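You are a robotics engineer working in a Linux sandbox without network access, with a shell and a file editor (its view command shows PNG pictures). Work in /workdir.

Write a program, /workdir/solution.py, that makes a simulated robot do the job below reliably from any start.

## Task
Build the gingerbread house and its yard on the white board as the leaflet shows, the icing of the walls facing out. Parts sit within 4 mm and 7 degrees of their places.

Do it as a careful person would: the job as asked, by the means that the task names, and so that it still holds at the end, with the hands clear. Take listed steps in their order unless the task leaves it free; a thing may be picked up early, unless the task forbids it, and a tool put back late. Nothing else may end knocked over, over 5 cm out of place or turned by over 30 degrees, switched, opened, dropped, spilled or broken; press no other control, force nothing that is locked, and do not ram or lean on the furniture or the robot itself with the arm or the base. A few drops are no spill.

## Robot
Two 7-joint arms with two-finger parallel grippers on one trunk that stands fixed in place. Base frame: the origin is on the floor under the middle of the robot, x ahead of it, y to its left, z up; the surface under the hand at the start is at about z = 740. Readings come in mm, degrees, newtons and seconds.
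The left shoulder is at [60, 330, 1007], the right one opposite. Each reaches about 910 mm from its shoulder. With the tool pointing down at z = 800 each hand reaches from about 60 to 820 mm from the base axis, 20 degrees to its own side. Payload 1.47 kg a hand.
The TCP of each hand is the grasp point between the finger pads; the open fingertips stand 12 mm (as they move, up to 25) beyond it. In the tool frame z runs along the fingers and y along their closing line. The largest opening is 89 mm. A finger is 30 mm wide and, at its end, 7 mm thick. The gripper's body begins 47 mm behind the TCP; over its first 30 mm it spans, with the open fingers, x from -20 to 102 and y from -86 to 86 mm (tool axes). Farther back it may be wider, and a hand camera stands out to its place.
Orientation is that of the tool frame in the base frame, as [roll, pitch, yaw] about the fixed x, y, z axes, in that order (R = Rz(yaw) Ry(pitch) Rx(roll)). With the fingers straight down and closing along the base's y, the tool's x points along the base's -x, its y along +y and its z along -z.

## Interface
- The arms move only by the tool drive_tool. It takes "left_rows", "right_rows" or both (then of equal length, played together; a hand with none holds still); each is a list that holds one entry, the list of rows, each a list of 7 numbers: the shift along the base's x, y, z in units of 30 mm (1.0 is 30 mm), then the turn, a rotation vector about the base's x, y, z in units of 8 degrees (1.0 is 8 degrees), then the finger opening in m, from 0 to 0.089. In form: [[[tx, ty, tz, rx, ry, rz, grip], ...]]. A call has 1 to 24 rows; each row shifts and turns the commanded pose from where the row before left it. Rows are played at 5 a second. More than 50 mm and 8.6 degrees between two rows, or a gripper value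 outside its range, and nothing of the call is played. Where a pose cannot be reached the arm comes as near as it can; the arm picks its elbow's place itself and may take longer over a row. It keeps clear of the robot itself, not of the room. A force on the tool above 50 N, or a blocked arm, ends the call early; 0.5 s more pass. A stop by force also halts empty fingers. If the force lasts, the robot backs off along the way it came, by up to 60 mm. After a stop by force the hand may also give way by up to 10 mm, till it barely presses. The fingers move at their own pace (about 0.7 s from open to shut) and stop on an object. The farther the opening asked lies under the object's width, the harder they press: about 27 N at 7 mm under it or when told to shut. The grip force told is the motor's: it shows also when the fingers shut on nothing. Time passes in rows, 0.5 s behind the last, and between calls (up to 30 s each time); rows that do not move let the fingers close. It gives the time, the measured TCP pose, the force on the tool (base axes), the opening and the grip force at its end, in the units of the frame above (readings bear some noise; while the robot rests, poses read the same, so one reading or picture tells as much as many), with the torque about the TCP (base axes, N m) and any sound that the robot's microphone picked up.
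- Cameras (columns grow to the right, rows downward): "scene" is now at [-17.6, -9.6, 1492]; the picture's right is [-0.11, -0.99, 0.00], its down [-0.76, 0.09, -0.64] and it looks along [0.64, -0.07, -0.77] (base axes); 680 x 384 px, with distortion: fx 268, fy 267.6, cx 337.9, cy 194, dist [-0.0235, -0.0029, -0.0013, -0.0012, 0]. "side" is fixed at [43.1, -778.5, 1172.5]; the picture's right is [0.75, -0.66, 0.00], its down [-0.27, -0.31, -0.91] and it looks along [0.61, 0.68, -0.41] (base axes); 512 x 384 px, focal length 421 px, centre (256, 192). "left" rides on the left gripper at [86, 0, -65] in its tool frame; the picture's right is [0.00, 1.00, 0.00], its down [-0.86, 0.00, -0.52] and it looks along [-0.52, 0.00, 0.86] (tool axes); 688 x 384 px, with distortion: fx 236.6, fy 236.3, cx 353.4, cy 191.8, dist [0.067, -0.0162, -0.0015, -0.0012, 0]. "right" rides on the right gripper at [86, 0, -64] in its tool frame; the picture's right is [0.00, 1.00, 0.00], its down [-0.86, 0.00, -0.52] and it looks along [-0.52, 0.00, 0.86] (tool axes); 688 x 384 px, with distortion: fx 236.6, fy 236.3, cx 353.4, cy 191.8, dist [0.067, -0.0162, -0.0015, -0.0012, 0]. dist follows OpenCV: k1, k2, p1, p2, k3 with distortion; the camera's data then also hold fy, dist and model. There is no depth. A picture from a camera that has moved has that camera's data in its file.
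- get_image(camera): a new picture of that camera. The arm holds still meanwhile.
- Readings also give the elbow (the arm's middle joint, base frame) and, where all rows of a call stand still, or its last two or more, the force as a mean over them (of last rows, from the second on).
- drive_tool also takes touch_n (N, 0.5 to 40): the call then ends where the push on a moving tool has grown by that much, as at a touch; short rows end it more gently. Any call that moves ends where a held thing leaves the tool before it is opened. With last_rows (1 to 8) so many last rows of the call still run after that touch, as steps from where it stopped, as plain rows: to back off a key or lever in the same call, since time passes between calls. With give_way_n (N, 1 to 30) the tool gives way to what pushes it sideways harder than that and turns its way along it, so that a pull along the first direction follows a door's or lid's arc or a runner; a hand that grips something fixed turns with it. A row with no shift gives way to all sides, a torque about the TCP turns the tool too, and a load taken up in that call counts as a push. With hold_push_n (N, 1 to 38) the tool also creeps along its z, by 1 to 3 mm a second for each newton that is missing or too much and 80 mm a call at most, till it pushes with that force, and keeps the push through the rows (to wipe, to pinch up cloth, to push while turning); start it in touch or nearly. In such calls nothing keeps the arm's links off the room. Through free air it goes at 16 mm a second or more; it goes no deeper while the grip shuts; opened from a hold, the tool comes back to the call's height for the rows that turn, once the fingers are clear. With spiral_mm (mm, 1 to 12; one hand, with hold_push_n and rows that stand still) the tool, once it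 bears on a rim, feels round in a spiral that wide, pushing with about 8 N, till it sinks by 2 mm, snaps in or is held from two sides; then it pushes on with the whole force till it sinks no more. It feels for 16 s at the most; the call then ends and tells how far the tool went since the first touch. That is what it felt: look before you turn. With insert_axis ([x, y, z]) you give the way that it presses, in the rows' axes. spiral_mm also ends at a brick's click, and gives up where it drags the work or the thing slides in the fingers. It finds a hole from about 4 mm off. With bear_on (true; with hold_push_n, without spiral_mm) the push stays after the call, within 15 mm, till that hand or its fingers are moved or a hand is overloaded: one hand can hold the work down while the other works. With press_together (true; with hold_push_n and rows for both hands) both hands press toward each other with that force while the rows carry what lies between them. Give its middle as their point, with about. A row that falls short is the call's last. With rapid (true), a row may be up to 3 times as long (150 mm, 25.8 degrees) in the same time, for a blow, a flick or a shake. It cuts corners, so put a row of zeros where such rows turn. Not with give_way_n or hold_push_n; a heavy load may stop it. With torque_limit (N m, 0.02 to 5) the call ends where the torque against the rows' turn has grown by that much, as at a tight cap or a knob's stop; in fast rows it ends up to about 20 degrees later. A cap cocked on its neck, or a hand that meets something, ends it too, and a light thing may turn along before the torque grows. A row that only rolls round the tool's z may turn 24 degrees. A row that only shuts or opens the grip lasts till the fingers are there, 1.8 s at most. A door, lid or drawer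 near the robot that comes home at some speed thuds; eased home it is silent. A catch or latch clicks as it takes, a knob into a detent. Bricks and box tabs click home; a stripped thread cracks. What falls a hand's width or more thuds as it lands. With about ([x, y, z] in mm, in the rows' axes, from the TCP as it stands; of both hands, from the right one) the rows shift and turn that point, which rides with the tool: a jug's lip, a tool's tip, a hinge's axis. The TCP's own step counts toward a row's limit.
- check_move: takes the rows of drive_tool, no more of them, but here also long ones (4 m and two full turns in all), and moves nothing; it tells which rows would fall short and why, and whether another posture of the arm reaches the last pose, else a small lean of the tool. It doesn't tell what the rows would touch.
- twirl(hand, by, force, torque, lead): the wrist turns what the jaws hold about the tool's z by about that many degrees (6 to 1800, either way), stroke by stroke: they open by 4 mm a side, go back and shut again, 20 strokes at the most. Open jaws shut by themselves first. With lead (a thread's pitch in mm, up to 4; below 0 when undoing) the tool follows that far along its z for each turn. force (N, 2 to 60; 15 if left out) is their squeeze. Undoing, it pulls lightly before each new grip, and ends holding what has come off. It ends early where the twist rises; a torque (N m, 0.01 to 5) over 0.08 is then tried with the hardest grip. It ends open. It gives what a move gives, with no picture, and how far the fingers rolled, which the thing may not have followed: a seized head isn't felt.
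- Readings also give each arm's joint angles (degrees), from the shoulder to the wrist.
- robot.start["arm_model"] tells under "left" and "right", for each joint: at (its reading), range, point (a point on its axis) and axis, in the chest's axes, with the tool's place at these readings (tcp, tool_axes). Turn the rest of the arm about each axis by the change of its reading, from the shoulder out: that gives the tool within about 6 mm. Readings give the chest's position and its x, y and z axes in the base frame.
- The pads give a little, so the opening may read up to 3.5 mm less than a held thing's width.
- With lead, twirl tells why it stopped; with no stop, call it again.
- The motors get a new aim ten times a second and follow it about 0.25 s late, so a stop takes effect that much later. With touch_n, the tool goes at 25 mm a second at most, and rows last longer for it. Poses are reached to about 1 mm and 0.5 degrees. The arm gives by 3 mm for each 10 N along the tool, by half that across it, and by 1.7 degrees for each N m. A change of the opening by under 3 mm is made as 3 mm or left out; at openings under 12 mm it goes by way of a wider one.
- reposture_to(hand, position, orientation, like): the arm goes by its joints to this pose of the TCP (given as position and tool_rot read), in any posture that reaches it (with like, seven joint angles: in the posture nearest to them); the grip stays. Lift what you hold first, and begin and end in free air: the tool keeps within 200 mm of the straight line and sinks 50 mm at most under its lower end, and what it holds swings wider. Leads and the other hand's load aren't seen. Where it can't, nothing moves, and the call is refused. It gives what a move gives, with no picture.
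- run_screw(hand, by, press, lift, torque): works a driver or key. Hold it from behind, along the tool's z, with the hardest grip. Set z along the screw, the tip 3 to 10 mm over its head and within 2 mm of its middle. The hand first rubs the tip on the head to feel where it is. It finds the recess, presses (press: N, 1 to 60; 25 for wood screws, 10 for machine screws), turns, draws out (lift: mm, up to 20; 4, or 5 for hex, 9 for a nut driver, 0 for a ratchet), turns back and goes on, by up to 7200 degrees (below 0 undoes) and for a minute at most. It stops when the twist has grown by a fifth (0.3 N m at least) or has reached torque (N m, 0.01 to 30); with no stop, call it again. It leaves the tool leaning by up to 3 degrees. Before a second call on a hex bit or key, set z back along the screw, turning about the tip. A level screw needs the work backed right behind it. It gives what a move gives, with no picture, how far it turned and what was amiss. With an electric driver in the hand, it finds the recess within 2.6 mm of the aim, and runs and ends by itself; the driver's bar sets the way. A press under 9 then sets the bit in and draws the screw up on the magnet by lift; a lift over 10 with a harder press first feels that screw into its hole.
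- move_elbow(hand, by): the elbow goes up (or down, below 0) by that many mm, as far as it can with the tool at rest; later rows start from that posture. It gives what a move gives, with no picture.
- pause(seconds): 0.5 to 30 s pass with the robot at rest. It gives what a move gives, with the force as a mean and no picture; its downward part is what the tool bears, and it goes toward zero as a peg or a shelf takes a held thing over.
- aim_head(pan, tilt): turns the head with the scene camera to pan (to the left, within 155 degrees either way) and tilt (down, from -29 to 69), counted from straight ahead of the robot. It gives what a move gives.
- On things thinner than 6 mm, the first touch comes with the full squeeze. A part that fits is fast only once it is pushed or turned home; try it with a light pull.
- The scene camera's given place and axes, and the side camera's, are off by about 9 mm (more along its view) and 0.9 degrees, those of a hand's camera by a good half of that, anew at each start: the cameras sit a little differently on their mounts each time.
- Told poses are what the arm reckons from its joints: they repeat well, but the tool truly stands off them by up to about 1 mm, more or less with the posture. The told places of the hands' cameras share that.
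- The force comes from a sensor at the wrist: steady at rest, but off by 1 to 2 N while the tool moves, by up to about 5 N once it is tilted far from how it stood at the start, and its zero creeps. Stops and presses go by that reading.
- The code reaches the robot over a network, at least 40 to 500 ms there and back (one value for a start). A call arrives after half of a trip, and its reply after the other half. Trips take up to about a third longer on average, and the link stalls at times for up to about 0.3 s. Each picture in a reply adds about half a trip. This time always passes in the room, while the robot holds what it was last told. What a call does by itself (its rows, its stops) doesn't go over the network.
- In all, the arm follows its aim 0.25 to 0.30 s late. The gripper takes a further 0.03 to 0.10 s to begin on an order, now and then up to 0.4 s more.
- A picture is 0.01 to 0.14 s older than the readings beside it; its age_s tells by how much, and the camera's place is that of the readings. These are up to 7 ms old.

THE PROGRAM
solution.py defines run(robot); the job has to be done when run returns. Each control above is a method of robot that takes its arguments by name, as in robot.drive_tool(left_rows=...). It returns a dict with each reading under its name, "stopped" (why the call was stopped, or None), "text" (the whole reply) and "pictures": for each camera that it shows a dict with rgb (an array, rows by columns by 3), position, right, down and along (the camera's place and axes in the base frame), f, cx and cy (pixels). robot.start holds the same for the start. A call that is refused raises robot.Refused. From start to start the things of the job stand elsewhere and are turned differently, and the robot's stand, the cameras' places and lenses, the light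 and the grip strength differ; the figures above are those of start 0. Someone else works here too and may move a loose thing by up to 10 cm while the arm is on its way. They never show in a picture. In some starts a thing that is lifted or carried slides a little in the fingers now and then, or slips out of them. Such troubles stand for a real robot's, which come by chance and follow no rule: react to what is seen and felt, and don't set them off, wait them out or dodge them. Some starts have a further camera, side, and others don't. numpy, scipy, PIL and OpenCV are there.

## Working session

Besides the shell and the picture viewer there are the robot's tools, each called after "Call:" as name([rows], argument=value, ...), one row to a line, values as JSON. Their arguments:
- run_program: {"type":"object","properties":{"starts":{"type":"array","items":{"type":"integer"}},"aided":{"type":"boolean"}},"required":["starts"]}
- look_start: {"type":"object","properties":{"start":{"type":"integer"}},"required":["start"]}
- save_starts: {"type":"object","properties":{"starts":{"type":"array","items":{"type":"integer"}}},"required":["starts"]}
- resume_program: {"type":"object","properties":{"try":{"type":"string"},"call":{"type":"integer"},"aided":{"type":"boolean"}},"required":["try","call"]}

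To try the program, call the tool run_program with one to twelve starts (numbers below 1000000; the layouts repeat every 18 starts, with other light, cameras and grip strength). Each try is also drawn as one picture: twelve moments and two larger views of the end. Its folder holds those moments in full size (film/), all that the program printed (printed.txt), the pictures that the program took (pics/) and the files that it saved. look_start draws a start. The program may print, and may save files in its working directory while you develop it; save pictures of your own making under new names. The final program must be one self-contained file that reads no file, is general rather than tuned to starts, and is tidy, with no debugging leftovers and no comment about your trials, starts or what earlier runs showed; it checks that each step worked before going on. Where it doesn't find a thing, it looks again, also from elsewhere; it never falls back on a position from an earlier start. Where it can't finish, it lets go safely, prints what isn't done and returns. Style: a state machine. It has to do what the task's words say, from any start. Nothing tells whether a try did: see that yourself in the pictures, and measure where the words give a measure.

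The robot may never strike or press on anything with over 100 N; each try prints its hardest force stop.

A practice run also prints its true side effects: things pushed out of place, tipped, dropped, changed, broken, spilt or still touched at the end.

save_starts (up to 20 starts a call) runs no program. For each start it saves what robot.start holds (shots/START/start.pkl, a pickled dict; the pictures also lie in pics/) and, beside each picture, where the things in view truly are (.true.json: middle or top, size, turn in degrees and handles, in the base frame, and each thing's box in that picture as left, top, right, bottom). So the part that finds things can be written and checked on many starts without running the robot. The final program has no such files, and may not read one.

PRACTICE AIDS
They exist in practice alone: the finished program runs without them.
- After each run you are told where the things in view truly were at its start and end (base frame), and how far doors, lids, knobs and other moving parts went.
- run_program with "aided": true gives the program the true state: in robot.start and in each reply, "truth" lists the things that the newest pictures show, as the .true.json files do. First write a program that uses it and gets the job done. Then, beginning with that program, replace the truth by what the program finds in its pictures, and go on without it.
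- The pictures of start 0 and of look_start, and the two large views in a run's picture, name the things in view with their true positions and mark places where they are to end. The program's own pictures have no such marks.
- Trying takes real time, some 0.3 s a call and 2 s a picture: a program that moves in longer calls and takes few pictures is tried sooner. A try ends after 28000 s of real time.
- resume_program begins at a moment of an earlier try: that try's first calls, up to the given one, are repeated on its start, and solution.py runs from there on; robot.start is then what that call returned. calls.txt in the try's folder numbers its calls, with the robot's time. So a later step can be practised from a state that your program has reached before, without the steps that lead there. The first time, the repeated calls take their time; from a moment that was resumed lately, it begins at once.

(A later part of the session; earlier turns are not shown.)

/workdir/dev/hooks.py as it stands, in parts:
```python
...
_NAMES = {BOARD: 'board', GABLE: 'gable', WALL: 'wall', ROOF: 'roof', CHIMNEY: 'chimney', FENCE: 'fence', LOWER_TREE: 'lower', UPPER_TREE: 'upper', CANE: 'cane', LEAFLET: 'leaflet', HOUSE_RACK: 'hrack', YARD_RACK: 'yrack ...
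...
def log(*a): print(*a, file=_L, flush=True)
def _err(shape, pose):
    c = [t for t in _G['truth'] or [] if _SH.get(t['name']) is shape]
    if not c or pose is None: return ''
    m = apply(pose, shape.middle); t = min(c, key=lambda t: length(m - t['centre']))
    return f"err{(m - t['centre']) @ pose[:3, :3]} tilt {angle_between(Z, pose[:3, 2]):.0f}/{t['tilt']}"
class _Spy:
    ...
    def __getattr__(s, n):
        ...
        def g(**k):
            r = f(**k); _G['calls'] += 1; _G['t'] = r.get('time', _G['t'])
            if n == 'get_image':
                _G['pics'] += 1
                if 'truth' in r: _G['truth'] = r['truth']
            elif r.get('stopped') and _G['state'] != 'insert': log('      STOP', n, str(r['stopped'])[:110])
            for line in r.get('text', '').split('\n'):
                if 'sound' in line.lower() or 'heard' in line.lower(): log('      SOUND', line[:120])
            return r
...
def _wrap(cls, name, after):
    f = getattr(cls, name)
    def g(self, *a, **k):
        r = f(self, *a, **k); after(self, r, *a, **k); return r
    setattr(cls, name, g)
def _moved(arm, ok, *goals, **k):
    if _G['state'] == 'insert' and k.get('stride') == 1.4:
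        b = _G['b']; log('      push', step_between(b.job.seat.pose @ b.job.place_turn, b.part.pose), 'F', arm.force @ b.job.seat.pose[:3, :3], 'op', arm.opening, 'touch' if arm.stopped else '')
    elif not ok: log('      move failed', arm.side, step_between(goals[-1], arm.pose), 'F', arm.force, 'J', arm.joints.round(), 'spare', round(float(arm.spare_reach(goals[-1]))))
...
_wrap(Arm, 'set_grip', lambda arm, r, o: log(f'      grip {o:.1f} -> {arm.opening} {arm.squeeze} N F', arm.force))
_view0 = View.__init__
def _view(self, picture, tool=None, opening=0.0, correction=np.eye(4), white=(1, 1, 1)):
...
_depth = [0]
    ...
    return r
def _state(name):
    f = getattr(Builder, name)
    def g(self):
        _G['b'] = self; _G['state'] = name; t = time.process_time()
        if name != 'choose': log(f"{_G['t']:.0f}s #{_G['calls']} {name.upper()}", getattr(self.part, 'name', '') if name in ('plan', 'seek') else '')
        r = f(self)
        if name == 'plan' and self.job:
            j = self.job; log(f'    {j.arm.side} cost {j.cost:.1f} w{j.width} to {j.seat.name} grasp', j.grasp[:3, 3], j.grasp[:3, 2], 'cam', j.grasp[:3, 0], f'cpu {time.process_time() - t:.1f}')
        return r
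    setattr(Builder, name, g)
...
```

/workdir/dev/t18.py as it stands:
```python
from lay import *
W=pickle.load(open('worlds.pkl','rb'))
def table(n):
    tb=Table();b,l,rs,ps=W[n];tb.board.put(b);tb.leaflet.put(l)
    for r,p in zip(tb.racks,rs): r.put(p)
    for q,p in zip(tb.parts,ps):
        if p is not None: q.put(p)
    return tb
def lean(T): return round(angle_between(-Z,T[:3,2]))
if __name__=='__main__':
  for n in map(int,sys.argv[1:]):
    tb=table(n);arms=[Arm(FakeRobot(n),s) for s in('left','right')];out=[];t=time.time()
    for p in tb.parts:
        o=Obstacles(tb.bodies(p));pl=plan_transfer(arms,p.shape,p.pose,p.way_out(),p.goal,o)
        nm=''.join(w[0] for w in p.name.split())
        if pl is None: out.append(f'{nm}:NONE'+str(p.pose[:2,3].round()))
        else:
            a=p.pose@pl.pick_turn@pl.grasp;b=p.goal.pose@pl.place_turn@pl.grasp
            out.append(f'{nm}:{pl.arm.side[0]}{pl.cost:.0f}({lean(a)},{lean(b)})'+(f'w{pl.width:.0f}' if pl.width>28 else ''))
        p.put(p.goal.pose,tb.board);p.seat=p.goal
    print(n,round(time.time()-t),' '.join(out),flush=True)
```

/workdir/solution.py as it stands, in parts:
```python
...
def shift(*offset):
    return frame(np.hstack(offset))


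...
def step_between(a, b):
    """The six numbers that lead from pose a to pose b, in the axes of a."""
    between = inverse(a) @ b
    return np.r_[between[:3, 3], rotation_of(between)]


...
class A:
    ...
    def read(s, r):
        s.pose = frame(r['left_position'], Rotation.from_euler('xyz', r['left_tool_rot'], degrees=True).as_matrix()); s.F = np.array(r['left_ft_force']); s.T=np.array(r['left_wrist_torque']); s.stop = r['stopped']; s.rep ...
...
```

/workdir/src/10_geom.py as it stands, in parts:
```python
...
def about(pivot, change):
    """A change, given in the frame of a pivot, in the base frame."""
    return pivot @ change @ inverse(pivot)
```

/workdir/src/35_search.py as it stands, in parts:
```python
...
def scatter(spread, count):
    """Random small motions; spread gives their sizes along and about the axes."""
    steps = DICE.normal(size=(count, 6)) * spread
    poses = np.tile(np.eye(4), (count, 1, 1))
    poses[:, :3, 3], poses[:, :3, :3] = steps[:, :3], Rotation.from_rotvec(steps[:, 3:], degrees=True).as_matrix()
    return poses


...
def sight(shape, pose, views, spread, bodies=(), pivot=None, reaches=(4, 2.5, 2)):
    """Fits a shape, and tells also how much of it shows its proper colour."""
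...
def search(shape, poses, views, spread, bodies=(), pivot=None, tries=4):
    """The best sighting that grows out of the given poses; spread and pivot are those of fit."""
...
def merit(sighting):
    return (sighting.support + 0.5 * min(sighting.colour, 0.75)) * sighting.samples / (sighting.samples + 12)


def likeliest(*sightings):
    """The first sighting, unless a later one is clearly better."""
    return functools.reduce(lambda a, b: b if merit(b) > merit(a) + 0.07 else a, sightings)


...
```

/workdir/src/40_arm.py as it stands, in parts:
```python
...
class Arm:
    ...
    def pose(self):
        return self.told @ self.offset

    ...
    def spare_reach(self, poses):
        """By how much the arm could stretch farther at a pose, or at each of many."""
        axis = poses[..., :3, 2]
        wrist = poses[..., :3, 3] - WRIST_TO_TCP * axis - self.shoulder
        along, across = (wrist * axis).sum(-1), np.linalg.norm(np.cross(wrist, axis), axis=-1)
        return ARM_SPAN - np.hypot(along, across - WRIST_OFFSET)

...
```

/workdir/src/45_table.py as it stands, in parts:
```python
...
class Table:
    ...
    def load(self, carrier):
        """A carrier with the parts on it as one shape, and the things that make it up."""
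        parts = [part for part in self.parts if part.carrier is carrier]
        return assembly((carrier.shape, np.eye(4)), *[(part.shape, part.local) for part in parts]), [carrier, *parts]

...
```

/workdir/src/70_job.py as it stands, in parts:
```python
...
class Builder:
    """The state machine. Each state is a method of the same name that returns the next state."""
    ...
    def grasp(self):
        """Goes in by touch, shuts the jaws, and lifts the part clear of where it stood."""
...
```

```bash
        tops = [(self.board, BOARD_TOP), *((rack, RACK_TOP) for rack in self.racks),
                *((tray, TRAY_FLOOR) for tray in self.trays)]
        return next((height for thing, height in tops if box_gap(
            apply(inverse(thing.pose), point)[:2], thing.shape.low[:2], thing.shape.high[:2]) < 0), TABLE)

    def free_slots(self, part):
        others = [other.pose for other in self.parts if other is not part and other.pose is not None]
        return [slot for slot in self.slots
                if slot.shape is part.shape and all(apart(slot.pose, pose)[0] > 15 for pose in others)]

    def relays(self, part):
        """Places where a part could wait for another grip: slots for thin parts, else room on the trays or the board."""
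        if any(slot.shape is part.shape for slot in self.slots):
            return [slot for slot in self.free_slots(part) if slot is not part.seat]
        spots = [(self.board, (x, -62, 0)) for x in (0, -40, 40) if all(
            other.done for other in self.parts[:self.parts.index(part)])]
        spots += [(tray, (x, tray.shape.low[1] + y, TRAY_FLOOR - RACK_TOP))
                  for y in (55, 100) for x in (0, -70, 70) for tray in self.trays]
        seats = [Seat('a free spot', part.shape, carrier, shift(spot) @ turn(Z * yaw))
                 for carrier, spot in spots for yaw in range(0, 360 // len(SYMMETRIES[part.shape]), 90)]
        points = np.vstack([apply(pose, shape.cloud) for shape, pose in self.bodies(part) + self.bodies_at_turn(part)])
        return [seat for seat in seats if part.shape.distance(
            apply(inverse(seat.pose), points[points[:, 2] > seat.pose[2, 3] + 2])) > 10]

    def register(self, part, pose):
        """Records a part's measured pose; near a seat it is in that seat, near a rest on a flat top it lies flat."""
        shape, middle = part.shape, apply(pose, part.shape.middle)
        for seat, turned in itertools.product([part.goal, *self.free_slots(part)], SYMMETRIES[shape]):
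            if within(shape, seat.pose @ turned, pose, *np.add(SEATED_WITHIN, (0, 12 * (len(SYMMETRIES[shape]) > 2)))):
                part.seat = seat
                return part.put(pose, seat.carrier)
        for rest in RESTS[shape]:
            up = pose[:3, :3] @ rest[2, :3]
            levelled = about(shift(middle), turn(unit(np.cross(up, Z)) * angle_between(up, Z))) @ pose
            lying = grounded(shape, levelled, self.floor(middle))
            if within(shape, lying, pose, 4, 6):
                pose = lying
        part.seat = None
        return part.put(pose)

    def bears(self, part):
        """Whether a finished part stands over this one."""
        low, high = part.shape.low, part.shape.high + 30 * Z
        return any(box_gap(apply(inverse(part.goal.pose) @ other.pose, other.shape.cloud), low, high).min() < 0
                   for other in self.parts[self.parts.index(part) + 1:] if other.done)


class Obstacles:
    """Distances from the hand, or from what it holds, to the bodies and the table."""

    def __init__(self, bodies):
        self.points = np.vstack([apply(pose, shape.cloud) for shape, pose in bodies])
        self.slabs = []
        for shape, pose in bodies:
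            if shape in (BOARD, HOUSE_RACK, YARD_RACK) or shape.skin_colour[0] == Colour.TRAY:
                top = TRAY_FLOOR - RACK_TOP if shape.skin_colour[0] == Colour.TRAY else 0
                self.slabs.append((inverse(pose), shape.low, np.r_[shape.high[:2], top]))

    def above_ground(self, points):
        """The distance of each point from the table and from the flat things on it."""
        gaps = points[..., 2] - TABLE
        for back, low, high in self.slabs:
            gaps = np.minimum(gaps, box_gap(apply(back, points), low, high))
        return gaps

    def hand_gap(self, tool, opening):
        points = apply(inverse(tool), self.points)
        points = points[(np.abs(points - (25, 0, -105)) < (105, 120, 160)).all(1)]
        return min(hand_gap(opening, points), self.above_ground(apply(tool, hand_corners(round(opening)))).min())

    def load_gap(self, shape, pose):
        points = apply(inverse(pose), self.points)
        points = points[(np.abs(points - shape.middle) < (shape.high - shape.low) / 2 + 25).all(1)]
        return min(shape.distance(points), self.above_ground(apply(pose, shape.edge)).min())


E
python - <<'E'
def sub(f,a,b,n=1):
    s=open(f).read(); assert a in s,(f,a); open(f,'w').write(s.replace(a,b,n))
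f='/workdir/src/55_plan.py'
sub(f,"HOVER = 10.0\nTRANSIT_GAP = 9.0\n","TRANSIT_GAP = 18.0\nHOPELESS = 30.0\nRELAY_COST = 4.0\n")
s=open(f).read(); a=s.index("def plan_transfer"); b=s.index("def plan_route")
s=s[:a]+'''def plan_transfer(arms, pose, source, seat, obstacles, limit=HOPELESS, shunned=()):
    """The best arm and grasp to take a part from its pose at a source to a seat, or None.

    Grasps like the shunned ones, which are tool poses at the source, cost more.
    """
    shape, grasps, best = seat.shape, grasps_of(seat.shape), None
    for arm in arms:
        pick = End(arm, shape, pose, source.way_out(), obstacles)
        place = End(arm, shape, seat.pose, seat.way_out(), obstacles)
        for tool in shunned:
            pick.costs += 3 * np.exp(5 * ((pick.tools * tool)[..., :3, :3].sum((-1, -2)) - 3))
        least = pick.costs.min(0), place.costs.min(0)
        for index in np.argsort(least[0] + least[1])[:1500]:
            if least[0][index] + least[1][index] >= limit - 0.1:
                break
            place_cost, place_turn = place.best(index, limit - least[0][index])
            pick_cost, pick_turn = pick.best(index, limit - place_cost) if place_turn is not None else (0, None)
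            tool, width = grasps.tool[index], grasps.width[index]
            if pick_turn is not None and hand_gap(open_for(width), apply(inverse(tool), shape.cloud)) > 0.8:
                limit = pick_cost + place_cost
                best = Plan(limit, arm, seat, tool, width, grasps.back[index], *SYMMETRIES[shape][[pick_turn, place_turn]])
    return best


def plan_relay(arms, part, table, limit, shunned=()):
    """The first half of the cheapest way to a part's goal with a change of grip between, or None."""
    now, later = Obstacles(table.bodies(part)), Obstacles(table.bodies_at_turn(part))
    best = None
    for seat in table.relays(part):
        second = plan_transfer(arms, seat.pose, seat, part.goal, later, min(limit - RELAY_COST, HOPELESS))
        first = second and plan_transfer(arms, part.pose, part.source(), seat, now,
                                         min(limit - RELAY_COST - second.cost, HOPELESS), shunned)
        if first:
            best, limit = first, first.cost + second.cost + RELAY_COST - 1
    return best


'''+s[b:]
open(f,'w').write(s)
sub(f,"(0, 0, 0), (0, 12, -25)):","(0, 0, 0), (0, 12, -25),\n                              (140, 0, 0), (-140, 0, 0)):")
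E
cat > src/60_eyes.py <<'E'
# ------------------------------------------------------------------ keeping track of things


def white_of(view, board):
    """The colour that the board's top has in a picture."""
    _, u, v = view.faces(BOARD, board, [])
    return np.percentile(view.rgb[v, u], 60, axis=0)


def reversed_pose(shape, pose):
    """The pose after half a turn about the shape's own upright middle line."""
    return pose @ about(shift(shape.middle), turn(Z * 180))


def measure(shape, pose, views, bodies, pivot, play, stray):
    """Sights a shape at a pose with a little play, unless it has clearly strayed from there.

    Both play and stray are sizes along and about the axes of the pivot.
    """
    poses = about(pivot, scatter(stray, 1500)) @ pose
    return likeliest(sight(shape, pose, views, play, bodies, pivot, (5, 3, 2)),
                     search(shape, poses, views, np.array(stray) / 3, bodies, pivot, tries=2))


class Eyes:
    """Brings the table's beliefs into line with pictures."""

    def __init__(self, table):
        self.table = table

    def model(self, carrier):
        """The board or a rack with its parts as one shape, its height, and the bodies that may hide it."""
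        shape, members = self.table.load(carrier)
        return shape, BOARD_TOP if carrier.shape is BOARD else RACK_TOP, self.table.bodies(*members, *self.table.trays)

    def discover(self, carrier, view):
        """Finds the board or a rack anywhere in the scene camera's picture."""
        shape, height, bodies = self.model(carrier)
        shape, tint = (BOARD, Colour.WHITE) if carrier.shape is BOARD else (shape, shape.skin_colour[-1])
        tint = Colour.GREEN if carrier.shape is YARD_RACK else tint
        poses = guesses(shape, tint, [view], [shift(0, 0, height)], count=60000)
        found = search(shape, poses[poses[:, 1, 0] < -0.4], [view], (12, 12, 6, 0.5, 0.5, 4), bodies)
        if found.support > 0.55:
            carrier.put(rested(found.pose, height))

    def discover_leaflet(self, view):
        behind = shift(self.table.board.pose[:2, 3] + (220, 0), TABLE) @ turn(Z * -90)
        found = search(LEAFLET, behind @ scatter((90, 70, 0, 0, 0, 12), 15000), [view], (12, 12, 1, 0.3, 0.3, 4))
        if found.support > 0.55:
            self.table.leaflet.put(rested(found.pose, TABLE))

    def follow(self, carrier, views, astray=0.0):
        """Measures the board or a rack anew; astray is how far it may be from where it was."""
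        before, (shape, height, bodies) = carrier.pose, self.model(carrier)
        start = rested(before, height)
        if astray:
            poses = start @ scatter((astray, astray, 0, 0, 0, 1 + astray / 5), int(300 * astray))
            start = rested(search(shape, poses, views, (7, 7, 2, 0.2, 0.2, 2.5), bodies, tries=3).pose, height)
        if carrier.shape is BOARD:
            carrier.put(start)
            shape, bodies = BOARD, self.table.bodies(carrier)
        found = fit(shape, start, views, (3, 3, 0.2 if shape is BOARD else 0.05, 0.03, 0.03, 1), bodies,
                    reaches=(7, 4, 2.5, 2))
        good = found.support > (0.7 if shape is BOARD else 0.52) and found.samples > 80
        carrier.put(found.pose if good else before)
        return good

    def recognise(self, part, views):
        """Whether a part shows about where it is believed to be; if so, it is measured anew."""
        bodies = self.table.bodies(part)
        if part.seat:
            found = measure(part.shape, part.pose, views, bodies, part.pose, (0.2, 0.2, 0.1, 0.5, 0.1, 0.5),
                            (4, 4, 5, 6, 6, 6))
        else:
            found = measure(part.shape, part.pose, views, bodies, shift(part.middle), (3, 3, 0.05, 0.05, 0.05, 3),
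                            (15, 15, 0, 0, 0, 12))
        if convincing(found):
            self.table.register(part, found.pose)
        return found

    def in_hand(self, part, view, width):
        """Measures how a part sits in the fingers, where it can slide and turn only between the pads."""
        arm, bodies = part.carrier, self.table.bodies(part)
        shape = pinched(part.shape, part.local, np.clip(arm.opening / width, 0.85, 1))
        found = measure(shape, part.pose, [view], bodies, arm.pose, (0.1, 0.05, 0.1, 0.03, 0.1, 0.03), (5, 0, 8, 0, 8, 0))
        if convincing(found) and not within(shape, found.pose, part.pose, 1.5, 1.5):
            part.put(found.pose, arm)

    def spot(self, part, views, near=None, radius=0.0):
        """Looks for a part in its seats, standing, lying or leaning: anywhere, or within a radius of a place."""
        shape, bodies = part.shape, self.table.bodies(part)
        known = [body for body in bodies if body[0] is LEAFLET or body[0] in RESTS]

        def among(rests, tilt, count):
            rests = [grounded(shape, rest, height) for rest in rests for height in (TABLE + 2, BOARD_TOP + 1)]
            poses = guesses(shape, shape.skin_colour[0], views, rests, known, count, near, radius)
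            return search(shape, poses, views, (4, 4, 2 + tilt / 3, tilt, tilt, 6), bodies)

        seats = [seat.pose for seat in (part.goal, *self.table.free_slots(part))
                 if near is None or length((seat.pose[:3, 3] - near)[:2]) < radius + shape.radius]
        sightings = [sight(shape, pose, views, (1, 1, 1, 1, 1, 1), bodies) for pose in seats]
        sightings = sorted(sightings + [among(RESTS[shape][:1], 0.3, 12000)], key=merit)[-1:]
        if near is not None:
            wobbles = scatter((0, 0, 0, 25, 25, 0), 90)
            leaning = [wobble @ rest for wobble, rest in zip(wobbles, itertools.cycle(RESTS[shape]))]
            sightings += [among(RESTS[shape], 0.5, 25000), among(leaning, 6, 40000)]
        found = likeliest(*sightings)
        if found.pose is not None and shape is ROOF:
            found = max(found, sight(shape, reversed_pose(shape, found.pose), views, (3, 3, 2, 1, 1, 3), bodies), key=merit)
        if convincing(found):
            self.table.register(part, found.pose)
            self.read_icing(part, views)
        return convincing(found)

    def face_colours(self, part, views, side, columns, rows):
        """The colours that the pictures show at a grid of spots on the front (-1) or back (1) of a plate."""
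        points = apply(part.pose, [(x, 3.5 * side, z) for x in columns for z in rows])
        colours = [np.zeros((0, 3))]
        for view in views:
            facing = points[unit(view.eye - points) @ part.pose[:3, 1] * side > 0.3]
            u, v = np.int32(view.project(facing[view.sees(facing, self.table.bodies(part))]) + 0.5).T
            colours.append(view.rgb[v, u] + 4)
        return np.vstack(colours)

    def read_icing(self, part, views):
        """Turns the belief about a gable or a wall round if its icing is on the other side."""
        def icing(side):
            red, _, blue = self.face_colours(part, views, side, np.arange(-34, 35, 1.5), np.arange(24, 61, 1.5)).T
            return np.mean(blue > 0.55 * red) if len(red) > 300 else 0.025

        if part.shape in (GABLE, WALL) and icing(1) > icing(-1):
            self.table.register(part, reversed_pose(part.shape, part.pose))

    def door_on(self, gable, views):
        """Above zero if a gable shows the red door, below if it doesn't, and zero if its front isn't seen."""
        middle, beside = (self.face_colours(gable, views, -1, columns, range(30, 49, 2))
                          for columns in (range(-8, 9, 2), (-27, -25, -23, -21, 21, 23, 25, 27)))
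        if min(len(middle), len(beside)) < 20:
            return 0.0
        return np.median(np.log(middle[:, 0] / middle[:, 1])) - np.median(np.log(beside[:, 0] / beside[:, 1])) - 0.3


E
python - <<'E'
def sub(f,a,b,n=1):
    s=open(f).read(); assert a in s,(f,a); open(f,'w').write(s.replace(a,b,n))
f='/workdir/src/35_search.py'
s=open(f).read(); a=s.index("def guesses"); b=s.index("def sight")
s=s[:a]+'''def guesses(shape, colour, views, rests, bodies=(), count=20000, near=None, radius=0.0):
    """Poses that put a shape onto pixels of one of its colours which the bodies don't explain.

    rests are the shape's poses before any turn about the vertical or level shift.
    The poses lie anywhere on the table, or about within a radius of the place near.
    """
    weights = []
    for view in views:
        weight = (view.likeness[..., colour] * view.clear * view.beside(bodies)).ravel().astype(float) ** 2 + 1e-9
        if near is not None:
            weight *= 1e-9 + (np.linalg.norm(view.ground - near[:2], axis=1) < radius + shape.radius)
        weights.append(weight)
    poses = []
    for view, weight in zip(views, weights):
        share = 1 + int(count * weight.sum() / sum(map(np.sum, weights)))
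        v, u = np.divmod(DICE.choice(len(weight), share, p=weight / weight.sum()), view.size[0])
        some = scatter((0, 0, 0, 0, 0, 1e4), share) @ np.array(rests)[DICE.integers(len(rests), size=share)]
        spots = shape.skin[DICE.choice(np.flatnonzero(shape.skin_colour == colour), share)]
        spots = np.einsum('nij,nj->ni', some[:, :3, :3], spots) + some[:, :3, 3]
        some[:, :3, 3] += view.at_height(np.c_[u, v], spots[:, 2]) - spots
        poses.append(some)
    poses = np.vstack(poses)
    return poses[(np.abs(poses[:, :2, 3] - (600, 0)) < (400, 800)).all(1)]


'''+s[b:]
open(f,'w').write(s)
f='/workdir/src/30_view.py'
sub(f,"    def contains(self",'''    @functools.cached_property
    def ground(self):
        """For each pixel, row by row, the spot that it shows a little over the table."""
        return np.float32(self.at_height(np.indices(self.size[::-1])[::-1].reshape(2, -1).T, BOARD_TOP)[:, :2])

    def contains(self''')
f='/workdir/src/60_eyes.py'
sub(f,'''        shape, tint = (BOARD, Colour.WHITE) if carrier.shape is BOARD else (shape, shape.skin_colour[-1])
        tint = Colour.GREEN if carrier.shape is YARD_RACK else tint
''','''        shape = BOARD if carrier.shape is BOARD else shape
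        tint = {BOARD: Colour.WHITE, HOUSE_RACK: Colour.BISCUIT, YARD_RACK: Colour.PALE}[carrier.shape]
''')
E
cat > src/70_job.py <<'E'
# ------------------------------------------------------------------ the job

State = enum.Enum('State', 'ORIENT CALIBRATE SURVEY CHOOSE SEEK PLAN APPROACH GRASP CARRY RETREAT AIM INSERT '
                           'GIVE_UP RELEASE CHECK INSPECT FINISH DONE')
# Pan and tilt of the head for another look.
GLANCES = [(0, 50), (28, 48), (-28, 48), (0, 38), (0, 62)]
# Places to look at for a part that isn't found.
SWEEP = [np.array([x, y, TABLE]) for y in (130, -130, 400, -400) for x in (480, 720)]
# Offsets along and across a part to try when it lands on the rim of its seat.
FEELING = [(0, 0), (0, 0), (0, 1.5), (0, -1.5), (2.5, 0), (-2.5, 0), (0, 3), (0, -3),
           (2.5, 1.5), (-2.5, -1.5), (-2.5, 1.5), (2.5, -1.5)]
LOOKOUT = 45.0
AWKWARD = 12.0


class Builder:
    """The state machine. Each state is a method of the same name that returns the next state."""

    def __init__(self, robot):
        self.robot, self.table = robot, Table()
        self.arms = [Arm(robot, side) for side in ('left', 'right')]
        self.eyes = Eyes(self.table)
        self.scene_correction, self.scene_white = np.eye(4), (1, 1, 1)
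        self.part = self.job = self.way_back = self.last_seen = self.just_found = None
        self.early, self.shunned = [], collections.defaultdict(list)
        self.tries, self.stage_tries = collections.Counter(), collections.Counter()

    # ---- helpers

    def again(self, what, most):
        """Counts a try at something with the present part; tells whether it is still allowed."""
        self.tries[what, self.part] += 1
        return self.tries[what, self.part] <= most

    def load_of(self, arm):
        return next((part for part in self.table.parts if part.carrier is arm), None)

    def travel(self, arm, goal):
        """Takes a hand and its load through free air to a goal, with the other hand out of its way."""
        for other in self.arms:
            if other is not arm and goal is not arm.home:
                self.park(other)
        load = self.load_of(arm)
        route = plan_route(arm, goal, Obstacles(self.table.bodies(load)), max(arm.grip, arm.opening), load)
        return route is not None and arm.move(*route)

    def park(self, arm):
        if max(apart(arm.pose, arm.home)) > 15:
            if self.table.board.pose is not None and not self.travel(arm, arm.home):
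                arm.move(arm.within_reach(shift(0, 0, max(0, 960 - arm.pose[2, 3])) @ arm.pose, 20), touch_n=10)
            arm.reposture(arm.home)

    def overview(self):
        for arm in self.arms[::-1]:
            self.park(arm)
        picture = self.robot.get_image(camera='scene')['pictures']['scene']
        return View(picture, correction=self.scene_correction, white=self.scene_white)

    def look_at(self, spot, distance, count, arm=None):
        """Pictures of a spot from several sides."""
        arm, views = arm or min(self.arms, key=lambda arm: length(spot - arm.shoulder)), []
        arm.grip = 20.0
        for pose in viewpoints(arm, spot, distance, Obstacles(self.table.bodies())):
            if len(views) < count and self.travel(arm, pose):
                views.append(arm.look())
        return views

    def review(self):
        """Looks from the head whether the board or a rack has been moved; returns the picture."""
        scene = self.overview()
        for carrier in (self.table.board, *self.table.racks):
            before = carrier.pose
            if self.eyes.follow(carrier, [scene], 50) and within(carrier.shape, before, carrier.pose, 14, 4):
                carrier.put(before)
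        return scene

    def find(self, part, views, near=None):
        """Finds a part in the pictures or else in new ones from elsewhere, and makes sure of it from close by."""
        views = list(views)
        for place in SWEEP + [None]:
            if self.eyes.spot(part, views, near, 130):
                guess = part.middle
                close = self.look_at(guess, 120, 3)
                part.lose()
                if close and self.eyes.spot(part, close, guess, 25):
                    return True
                views += close
            if place is not None:
                views, near = views[-6:] + self.look_at(place, 220, 2), place
        return False

    def holding(self):
        return self.job.arm.opening > self.job.width - 4.5

    def tool_at(self, height, along=0.0, across=0.0):
        """The tool's pose that holds the part so high over its seat."""
        return self.job.seat.pose @ shift(along, across, height) @ self.job.place_turn @ inverse(self.part.local)

    def height(self):
        """How high the part is over its seat."""
        return (self.job.arm.pose - self.tool_at(0))[:3, 3] @ self.job.seat.axis

    def missing(self):
        """The part isn't where it was believed to be."""
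        self.last_seen = np.r_[self.part.middle[:2], BOARD_TOP]
        self.part.lose()
        return State.SEEK

    def measure_over_seat(self, astray=0.0):
        """Measures the part in the hand; tells whether what it goes onto was found too."""
        arm, carrier = self.job.arm, self.job.seat.carrier
        carrier = carrier and (carrier.carrier or carrier)
        view = arm.look()
        self.eyes.in_hand(self.part, view, self.job.width)
        return not carrier or self.eyes.follow(carrier, [view]) or bool(astray) and self.eyes.follow(carrier, [view], astray)

    # ---- getting to know the table

    def orient(self):
        """Finds the board, the racks and the leaflet roughly, from the head."""
        table = self.table
        for thing in (table.board, table.leaflet, *table.racks):
            thing.put(None)
        for glance in [None] + GLANCES:
            if glance:
                self.robot.aim_head(pan=glance[0], tilt=glance[1])
            view = self.overview()
            if table.board.pose is None:
                self.eyes.discover(table.board, view)
            if table.board.pose is not None:
                if self.scene_white == (1, 1, 1):
                    self.scene_white = tuple(white_of(view, table.board.pose))
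                    view = self.overview()
                for rack in table.racks:
                    if rack.pose is None:
                        self.eyes.discover(rack, view)
                if table.leaflet.pose is None:
                    self.eyes.discover_leaflet(view)
            if all(thing.pose is not None for thing in (table.leaflet, *table.racks)):
                break
        if any(rack.pose is None for rack in table.racks):
            return State.FINISH
        self.robot.aim_head(pan=bearing(table.board.middle), tilt=50)
        return State.CALIBRATE

    def calibrate(self):
        """Learns from the board how the cameras really sit."""
        board = self.table.board
        for arm in self.arms:
            arm.forget_calibration()
            views, fits = [], []
            for view in self.look_at(board.pose[:3, 3], 140, 6, arm):
                poses = board.pose @ scatter((14, 14, 10, 0, 0, 2.5), 2500)
                pose = search(BOARD, poses, [view], (9, 9, 9, 0.5, 0.5, 2), tries=3).pose
                found = fit(BOARD, pose, [view], (5, 5, 5, 2, 2, 2), pivot=pose)
                if found.support > 0.8:
                    views.append(view)
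                    fits.append(found)
            correction, pose, misfits = calibrate(views, fits) if len(views) > 3 else (None, None, [np.inf])
            if max(misfits) > 5:
                self.park(arm)
                return State.ORIENT if self.again('calibrate', 4) else State.FINISH
            arm.correction, arm.offset = correction, pads_offset(views, correction, arm.opening)
            arm.white = np.mean([white_of(view, found.pose) for view, found in zip(views, fits)], 0)
            board.put(pose)
        return State.SURVEY

    def survey(self):
        """Measures the racks, tells the gables and their sides apart, and finds the loose parts."""
        table, scene = self.table, self.overview()
        seen = search(BOARD, table.board.pose @ scatter((14, 14, 5, 0, 0, 1), 2000), [scene], (8, 8, 4, 0.4, 0.4, 1))
        if seen.support > 0.7 and within(BOARD, seen.pose, table.board.pose, 35, 3):
            scene.pose = table.board.pose @ inverse(seen.pose) @ scene.pose
            self.scene_correction = inverse(scene.told) @ scene.pose
            self.eyes.discover_leaflet(scene)
        views = []
        for rack in table.racks:
            close = self.look_at(apply(rack.pose, (0, -70, 0)), 210, 3)
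            if not close or not self.eyes.follow(rack, close, 14):
                self.overview()
                return State.ORIENT if self.again('survey', 2) else State.FINISH
            views += close
        self.sort_gables(views)
        loose = [part for part in table.parts if part.seat is None]
        if not all(self.find(part, [scene] + views) for part in loose):
            return State.FINISH
        left, right = [part for part in loose if part.shape is ROOF]
        if left.pose[1, 3] < right.pose[1, 3]:
            left.local, right.local = right.local, left.local
        self.early = [part for part in loose if part.shape is not ROOF and not plan_transfer(
            self.arms, part.pose, part.source(), part.goal, Obstacles(table.bodies_at_turn(part)), AWKWARD)]
        return State.CHOOSE

    def sort_gables(self, views):
        for part in self.table.parts:
            self.eyes.read_icing(part, views)
        door, window = [part for part in self.table.parts if part.shape is GABLE]
        if not self.eyes.door_on(door, views) and not self.eyes.door_on(window, views):
            views = self.look_at(door.carrier.middle, 180, 8)
        if self.eyes.door_on(door, views) < self.eyes.door_on(window, views):
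            door.local, door.seat, window.local, window.seat = window.local, window.seat, door.local, door.seat

    # ---- one part after the other

    def choose(self):
        """Takes the leaflet's next step, once the parts that the house would shut in are out of the way."""
        self.part = next(iter(self.early + [part for part in self.table.parts if not part.done]), None)
        return State.PLAN if self.part else State.INSPECT

    def seek(self):
        if not self.again('seek', 8):
            return State.FINISH
        scene, views = self.review(), self.look_at(self.last_seen, 190, 3)
        for carrier in (self.table.board, *self.table.racks):
            if views and length(carrier.middle - self.last_seen) < 250:
                self.eyes.follow(carrier, views, 8)
        self.just_found = self.part
        return State.CHOOSE if self.find(self.part, [scene] + views, self.last_seen) else State.FINISH

    def plan(self):
        part, shunned = self.part, self.shunned[self.part]
        if not self.again('plan', 16):
            return State.FINISH
        self.job = part not in self.early and plan_transfer(
            self.arms, part.pose, part.source(), part.goal, Obstacles(self.table.bodies(part)), shunned=shunned)
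        if not self.job or self.job.cost > AWKWARD:
            self.job = plan_relay(self.arms, part, self.table, self.job.cost if self.job else np.inf, shunned) or self.job
        if not self.job and part in self.early:
            self.early.remove(part)
            return State.CHOOSE
        return State.APPROACH if self.job else State.FINISH

    def approach(self):
        """Goes to just before the grasp and makes sure that the part is there."""
        part, job, arm = self.part, self.job, self.job.arm
        arm.grip, planned, seat = open_for(job.width), part.pose, part.seat
        before = planned @ job.pick_turn @ job.grasp @ shift(0, 0, -job.back)
        if not self.travel(arm, before):
            self.shunned[part].append(before)
            self.park(arm)
            return State.PLAN
        view = arm.look()
        steady = part.carrier is None or self.eyes.follow(part.carrier, [view])
        if not (steady and convincing(self.eyes.recognise(part, [view]))) and self.just_found is not part:
            return self.missing()
        if part.seat is not seat or not within(part.shape, planned, part.pose, 5, 5):
            return State.PLAN if part.seat is seat else self.missing()
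        self.just_found = None
        return State.GRASP

    def grasp(self):
        """Goes in by touch, shuts the jaws, and lifts the part clear of where it stood."""
        part, job, arm, source = self.part, self.job, self.job.arm, self.part.source()
        tool = part.pose @ job.pick_turn @ job.grasp
        before = tool @ shift(0, 0, -job.back)
        if arm.settle(before) and arm.settle(tool, stride=3, touch_n=4):
            miss = step_between(tool, arm.pose)
            arm.set_grip(shut_for(job.width))
            if self.holding() and arm.opening < job.width + 2:
                self.way_back = job._replace(seat=source, place_turn=inverse(source.pose) @ part.pose @ job.pick_turn)
                part.carrier, part.seat = arm, None
                part.local = inverse(job.grasp @ motion(miss * (1, 0, 1, 0, 1, 0)))
                self.stage_tries.clear()
                arm.move(shift(source.way_out()) @ arm.pose, stride=5, touch_n=15)
                return State.CARRY
            arm.set_grip(open_for(job.width))
        self.shunned[part].append(tool)
        arm.move(before, stride=5, touch_n=8)
        return self.missing()

    def carry(self):
        """Takes the part to a lookout over its seat and finds the seat from there."""
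        part, arm = self.part, self.job.arm
        self.stage_tries['carry'] += 1
        if self.holding():
            self.eyes.in_hand(part, arm.look(), self.job.width)
            lookout = arm.within_reach(shift(Z * LOOKOUT) @ self.tool_at(self.job.seat.entry + HOVER), LEAST_SPARE + 4)
            if self.travel(arm, lookout) and self.holding() and self.measure_over_seat(45):
                return State.AIM
        if not self.holding():
            return self.missing()
        return State.RETREAT if self.stage_tries['carry'] < 4 else State.GIVE_UP

    def retreat(self):
        """Takes the arm back with its load, for a fresh posture and a look from the head."""
        self.eyes.in_hand(self.part, self.job.arm.look(), self.job.width)
        if self.travel(self.job.arm, self.job.arm.home):
            self.review()
        return State.CARRY

    def aim(self):
        """Holds the part just over its seat and measures both there."""
        arm, height = self.job.arm, self.job.seat.entry + HOVER
        self.stage_tries['aim'] += 1
        if self.stage_tries['aim'] > len(FEELING) + 6:
            return State.GIVE_UP
        hover = self.tool_at(height)
        route = plan_route(arm, hover, Obstacles(self.table.bodies(self.part)), arm.opening, self.part) or [hover]
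        arrived = arm.move(*route, stride=5, touch_n=6)
        if not self.holding():
            return self.missing()
        if not arrived:
            arm.move(shift(Z * 20) @ arm.pose, stride=5, touch_n=15)
            return State.CARRY
        self.measure_over_seat()
        return State.INSERT if max(apart(hover, self.tool_at(height))) < 4 else State.AIM

    def insert(self):
        """Lowers the part by touch until it bears on the bottom of its seat."""
        part, seat, arm = self.part, self.job.seat, self.job.arm
        offset = FEELING[self.stage_tries['insert']]
        self.stage_tries['insert'] += 1
        for height in [seat.entry + 4] + [height for height in (33, 16) if height < seat.entry]:
            if not arm.settle(self.tool_at(height, *offset), part.local[:3, 3], stride=3, touch_n=4):
                break
        for force in (3.5, 7):
            if self.holding() and self.height() > 1.5:
                arm.move(shift(-seat.axis * (self.height() + 6)) @ arm.pose, stride=1.4, touch_n=force)
        if not self.holding():
            return self.missing()
        if self.height() < 4.5:
            return State.RELEASE
        arm.move(shift(seat.axis * (seat.entry + HOVER - self.height())) @ arm.pose, stride=4, touch_n=15)
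        return State.AIM if self.stage_tries['insert'] < len(FEELING) else State.GIVE_UP

    def give_up(self):
        """Takes the part back to where it came from, or else sets it down."""
        part, job, arm = self.part, self.job, self.job.arm
        if job is not self.way_back:
            self.shunned[part].append(self.way_back.seat.pose @ self.way_back.place_turn @ job.grasp)
            self.job = self.way_back
            self.stage_tries.clear()
            return State.CARRY
        self.let_go(arm)
        return self.missing()

    def let_go(self, arm):
        """Lowers the load until it bears on something, and opens the jaws there."""
        part = self.load_of(arm)
        drop = apply(part.pose, part.shape.edge)[:, 2].min() - TABLE
        arm.move(shift(-Z * (drop + 3)) @ arm.pose, stride=4, touch_n=3)
        part.put(part.pose)
        arm.set_grip(open_for(self.job.width))
        arm.move(arm.pose @ shift(0, 0, -self.job.back), stride=5, touch_n=8)

    def release(self):
        part, job, arm = self.part, self.job, self.job.arm
        arm.set_grip(open_for(job.width))
        self.table.register(part, job.seat.pose @ job.place_turn)
        arm.move(arm.pose @ shift(0, 0, -job.back), stride=5, touch_n=6)
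        if part in self.early:
            self.early.remove(part)
        return State.CHECK

    def check(self):
        """Looks whether the part stayed where it was put."""
        part, seat, view = self.part, self.part.seat, self.job.arm.look()
        if part.carrier:
            self.eyes.follow(part.carrier, [view])
        return State.CHOOSE if convincing(self.eyes.recognise(part, [view])) and part.seat is seat else self.missing()

    # ---- the end

    def inspect(self):
        """Looks over the finished work from several sides."""
        if self.again('inspect', 3):
            board = self.table.board
            views = self.look_at(apply(board.pose, (0, 0, 40)), 170, 3)
            if views and self.eyes.follow(board, views, 10):
                for self.part in [part for part in self.table.parts if not self.table.bears(part)]:
                    found = self.eyes.recognise(self.part, views)
                    if not self.part.done or found.samples > 60 and found.support < 0.35:
                        return self.missing()
        return State.FINISH

    def finish(self):
        for arm in self.arms:
            if self.load_of(arm):
                self.let_go(arm)
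            self.park(arm)
        return State.DONE


def run(robot):
    builder, state = Builder(robot), State.ORIENT
    while state is not State.DONE:
        try:
            state = getattr(builder, state.name.lower())()
        except robot.Refused as refusal:
            print(f'Refused while in {state.name}: {refusal}')
            state = State.DONE if state is State.FINISH else State.FINISH
    undone = [part.name for part in builder.table.parts if not part.done]
    print('Not in place: ' + ', '.join(undone) if undone else 'The house and its yard are built.')
E
cat dev/lay.py | head -30
```

```text
from lib import *
class FakeRobot:
    def __init__(s,n): s.start=pickle.load(open(f'/workdir/shots/{n}/start.pkl','rb'))
def truths(n):
    T={}
    for f in glob.glob(f'/workdir/shots/{n}/**/*.true.json',recursive=True):
        d=json.load(open(f));d=d if isinstance(d,list) else [v for v in d.values() if isinstance(v,list)][0]
        for t in d: T[t['name'],tuple(t['centre'])]=t
    return list(T.values())
if __name__=='__main__':
    print(glob.glob('/workdir/shots/3/**/*',recursive=True));print(open(glob.glob('/workdir/shots/3/**/*scene.true.json',recursive=True)[0]).read()[:400])
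    for n in range(18): print(n,collections.Counter(t['name'].split()[-1][:4] for t in truths(n)).most_common())
    for sh,n in ((GABLE,'g'),(WALL,'w'),(ROOF,'r'),(CHIMNEY,'c'),(FENCE,'f'),(LOWER_TREE,'l'),(UPPER_TREE,'u'),(CANE,'ca'),(GUMDROPS[Colour.RED],'gum')):
        t=time.time();g=grasps_of(sh);print(n,len(g.tool),round(time.time()-t,1),collections.Counter(g.width.tolist()))
```

```bash
cd /workdir && python - <<'E'
def sub(f,a,b,n=1):
    s=open(f).read(); assert a in s,(f,a); open(f,'w').write(s.replace(a,b,n))
f='dev/hooks.py'
sub(f,"            elif r.get('stopped') and","            else: _G['last'] = {k: v for k, v in r.items() if k not in ('pictures', 'truth', 'text')}\n            if n == 'get_image': pass\n            elif r.get('stopped') and")
s=open(f).read(); a=s.index("def _moved"); b=s.index("_view0 =")
s=s[:a]+'''def _F(side): return np.array(_G['last'][side + '_ft_force'])
def _moved(arm, ok, *goals, **k):
    if _G['state'] == 'insert' and (k.get('stride') == 1.4 or not ok):
        b = _G['b']; log('      push', k.get('touch_n'), step_between(b.job.seat.pose @ b.job.place_turn, b.part.pose), 'op', arm.opening, 'touch' if arm.stopped else '')
    elif not ok: log('      move failed', arm.side, step_between(goals[-1], arm.pose), 'F', _F(arm.side), 'J', np.round(_G['last'][arm.side + '_joint angles']), 'spare', round(float(arm.spare_reach(goals[-1]))))
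_wrap(Arm, 'move', _moved)
_wrap(Arm, 'set_grip', lambda arm, r, o: log(f"      grip {o:.1f} -> {arm.opening} {_G['last'][arm.side + '_gripper_force']} N F", _F(arm.side)))
_po0 = pads_offset
def pads_offset(*a):
    r = _po0(*a); log('    pads', r[1, 3].round(2)); return r
_wrap(Table, 'register', lambda t, r, p, pose: p.done or log('      reg', p.name, p.seat and p.seat.name, p.middle, p.pose[2, :3].round(2).tolist()))
_me0 = measure
def measure(shape, pose, views, bodies, pivot, play, stray):
    _depth[0] += 1; poses = about(pivot, scatter(stray, 1500)) @ pose
    a = sight(shape, pose, views, play, bodies, pivot, (5, 3, 2)); b = search(shape, poses, views, np.array(stray) / 3, bodies, pivot, tries=2); r = likeliest(a, b); _depth[0] -= 1
    sh = shape if shape in _NAMES else _G['b'].part.shape
    for v in views: _G['rec'][v.n]['fits'].append((_NAMES[sh], r.pose))
    m = shift(sh.middle)
    log(f"    meas {_NAMES[sh]} v{[v.n for v in views]} s{a.support:.2f} c{a.colour:.2f} n{a.samples:.0f}", _err(sh, a.pose), f"| {merit(b) - merit(a):+.2f}", step_between(pose @ m, b.pose @ m), 'TAKEN ' + _err(sh, b.pose) if r is b else '')
    return r
'''+s[b:]
a=s.index("def _state(name)")
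s=s[:a]+'''def _things(b): return [b.table.board, b.table.leaflet, *b.table.racks, *b.table.parts]
def _snap(b):
    T = _things(b); S = b.table.slots
    return dict(start={**_G['start'], **_G['last']}, arms=[(a.correction, a.white, a.offset, a.grip) for a in b.arms], scene=(b.scene_correction, b.scene_white), early=[T.index(p) for p in b.early],
                things=[(T.index(t.carrier) if t.carrier else None, t.local, 'goal' if getattr(t, 'done', 0) else S.index(t.seat) if getattr(t, 'seat', None) in S else None) for t in T])
def _state(name):
    f = getattr(Builder, name)
    def g(self):
        _G['b'] = self; _G['state'] = name; t = time.process_time()
        if name != 'choose': log(f"{_G['t']:.0f}s #{_G['calls']} {name.upper()}", getattr(self.part, 'name', '') if name in ('plan', 'seek') else '')
        else: _G['snaps'][_G['calls']] = _snap(self); pickle.dump(_G['snaps'], open('snaps.pkl', 'wb'))
        r = _TRICK(self, name) or f(self)
        if name == 'plan' and self.job:
            j = self.job; log(f'    {j.arm.side} cost {j.cost:.1f} w{j.width} to {j.seat.name} grasp', j.grasp[:3, 3], j.grasp[:3, 2], 'cam', j.grasp[:3, 0], f'cpu {time.process_time() - t:.1f}')
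        return r
    setattr(Builder, name, g)
for _s in State:
    if _s is not State.DONE: _state(_s.name.lower())
_RESUME = None
def _TRICK(b, name): pass
_init0 = Builder.__init__
def _init(b, robot):
    _init0(b, robot); _G['b'] = b
    if _RESUME:
        T = _things(b); b.scene_correction, b.scene_white = _RESUME['scene']; b.early = [T[i] for i in _RESUME['early']]
        for a, v in zip(b.arms, _RESUME['arms']): a.correction, a.white, a.offset, a.grip = v
        for t, (c, local, seat) in zip(T, _RESUME['things']):
            t.carrier, t.local = None if c is None else T[c], local
            if isinstance(t, Part): t.seat = t.goal if seat == 'goal' else None if seat is None else b.table.slots[seat]
        b.orient = lambda: (b.__dict__.pop('orient'), State.CHOOSE)[1]
Builder.__init__ = _init
_run0 = run
def run(robot):
    spy = _Spy(robot); _G['snaps'] = {}
    if _RESUME: spy.start = _RESUME['start']; _G['calls'] = _RESUME['calls']
    _G['start'] = _G['last'] = {k: v for k, v in spy.start.items() if k not in ('pictures', 'truth', 'text')}
    try: _run0(spy)
    except Exception: log(traceback.format_exc()); print(traceback.format_exc()[-700:])
    log(f"END {_G['t']:.0f}s calls {_G['calls']} pics {_G['pics']} cpu {time.process_time():.0f}")
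    pickle.dump(_G['rec'], open('rec.pkl', 'wb'))
'''
open(f,'w').write(s)
E
cat > build.sh <<'E'
#!/bin/bash
# build.sh [final] | build.sh RUN CALL [trick.py]
cd /workdir; cat src/*.py > solution.py
if [ "$1" != final ]; then cat dev/hooks.py >> solution.py
 if [ -n "$2" ]; then python - "$1" "$2" >> solution.py <<'P'
import pickle,sys,glob
S=pickle.load(open(glob.glob(f'runs/{sys.argv[1]}*/snaps.pkl')[0],'rb'));c=int(sys.argv[2]);s=S[c];s['calls']=c
print(f'_RESUME = pickle.loads({pickle.dumps(s)!r})')
P
 fi
 [ -n "$3" ] && cat $3 >> solution.py
fi
python -m py_compile solution.py && wc -l solution.py
E
./build.sh; python -m pyflakes solution.py 2>&1 | head; cd dev; sed -i 's/pl=plan_transfer(arms,p.shape,p.pose,p.way_out(),p.goal,o)/pl=plan_transfer(arms,p.pose,p.source(),p.goal,o)/' t18.py; python t18.py 2 0
```

```text
1947 solution.py
python3.13: No module named pyflakes
2 42 dg:l1(0,0) wg:l2(10,10) lw:l1(0,0) rw:l2(0,0) lr:l5(0,35) rr:l7(30,13) c:r2(10,10) lf:r3(10,10) rf:r3(10,10) llth:r1(0,0) rlth:r1(0,0) luth:r4(0,0) ruth:r4(0,0) lcc:r3(10,10) rcc:r3(10,10) rg:r7(0,0) yg:r6(0,0) pg:r7(0,0)
0 26 dg:l3(20,20) wg:l12(50,50) lw:l3(20,20) rw:l5(30,30) lr:l5(0,35) rr:r8(10,40) c:r2(10,10) lf:r3(10,10) rf:r3(10,10) llth:r1(0,0) rlth:r1(0,0) luth:r4(0,0) ruth:r4(0,0) lcc:r3(0,0) rcc:r4(0,0) rg:r6(0,0) yg:r9(30,30) pg:r6(0,0)
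```

Call:
run_program(starts=[2], aided=true)

```text
start 2: the program ran to its end; ended at 1007 s after 472 calls; force stops 0; side effects: none; picture: runs/014_start2/film.png
truly, at the start (base frame, mm): snow board middle [590.0, 12.0, 749.0], turned -86.0 degrees; window gable middle [706.0, 417.0, 802.0], turned -105.0 degrees; door gable middle [673.0, 297.0, 802.0], turned -105.0 degrees; gingerbread wall middle [659.0, 430.0, 783.0], turned -105.0 degrees; gingerbread roof middle [552.0, 452.0, 758.0], turned -103.0 degrees; tree lower half middle [615.0, -245.0, 781.0], turned -90.0 degrees; tree upper half middle [660.0, -245.0, 783.0], turned -90.0 degrees; biscuit fence middle [570.0, -245.0, 769.0], turned -90.0 degrees; candy cane middle [646.0, -177.0, 782.0], turned 0.0 degrees; gingerbread wall middle [627.0, 310.0, 783.0], turned -105.0 degrees; gingerbread roof middle [505.0, 344.0, 758.0], turned -105.0 degrees; tree lower half middle [615.0, -325.0, 781.0], turned -90.0 degrees; tree upper half middle [660.0, -325.0, 783.0], turned -90.0 degrees; biscuit fence middle [570.0, -325.0, 769.0], turned -90.0 degrees; candy cane middle [646.0, -393.0, 782.0], turned 0.0 degrees; biscuit chimney middle [740.0, -340.0, 762.0], turned 153.0 degrees
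truly, at the end (base frame, mm): snow board middle [590.0, 11.0, 749.0], turned -86.0 degrees; window gable middle [675.0, 17.0, 801.0], turned 94.0 degrees; door gable middle [586.0, 10.0, 801.0], turned -86.0 degrees; gingerbread wall middle [627.0, 61.0, 781.0], turned -176.0 degrees; gingerbread roof middle [630.0, 58.0, 846.0], turned 94.0 degrees; tree lower half middle [615.0, -245.0, 781.0], turned -90.0 degrees; tree upper half middle [660.0, -245.0, 783.0], turned -90.0 degrees; biscuit fence middle [570.0, -245.0, 769.0], turned -90.0 degrees; candy cane middle [646.0, -177.0, 782.0], turned 0.0 degrees; gingerbread wall middle [635.0, -33.0, 781.0], turned -176.0 degrees; gingerbread roof middle [505.0, 344.0, 758.0], turned -105.0 degrees; tree lower half middle [615.0, -325.0, 781.0], turned -90.0 degrees; tree upper half middle [660.0, -325.0, 783.0], turned -90.0 degrees; biscuit fence middle [570.0, -325.0, 769.0], turned -90.0 degrees; candy cane middle [646.0, -393.0, 782.0], turned 0.0 degrees; biscuit chimney middle [740.0, -340.0, 762.0], turned 153.0 degrees
Not in place: left roof, right roof, chimney, left fence, right fence, left lower tree half, right lower tree half, left upper tree half, right upper tree half, left candy cane, right candy cane, red gumdrop, yellow gumdrop, purple gumdrop
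```

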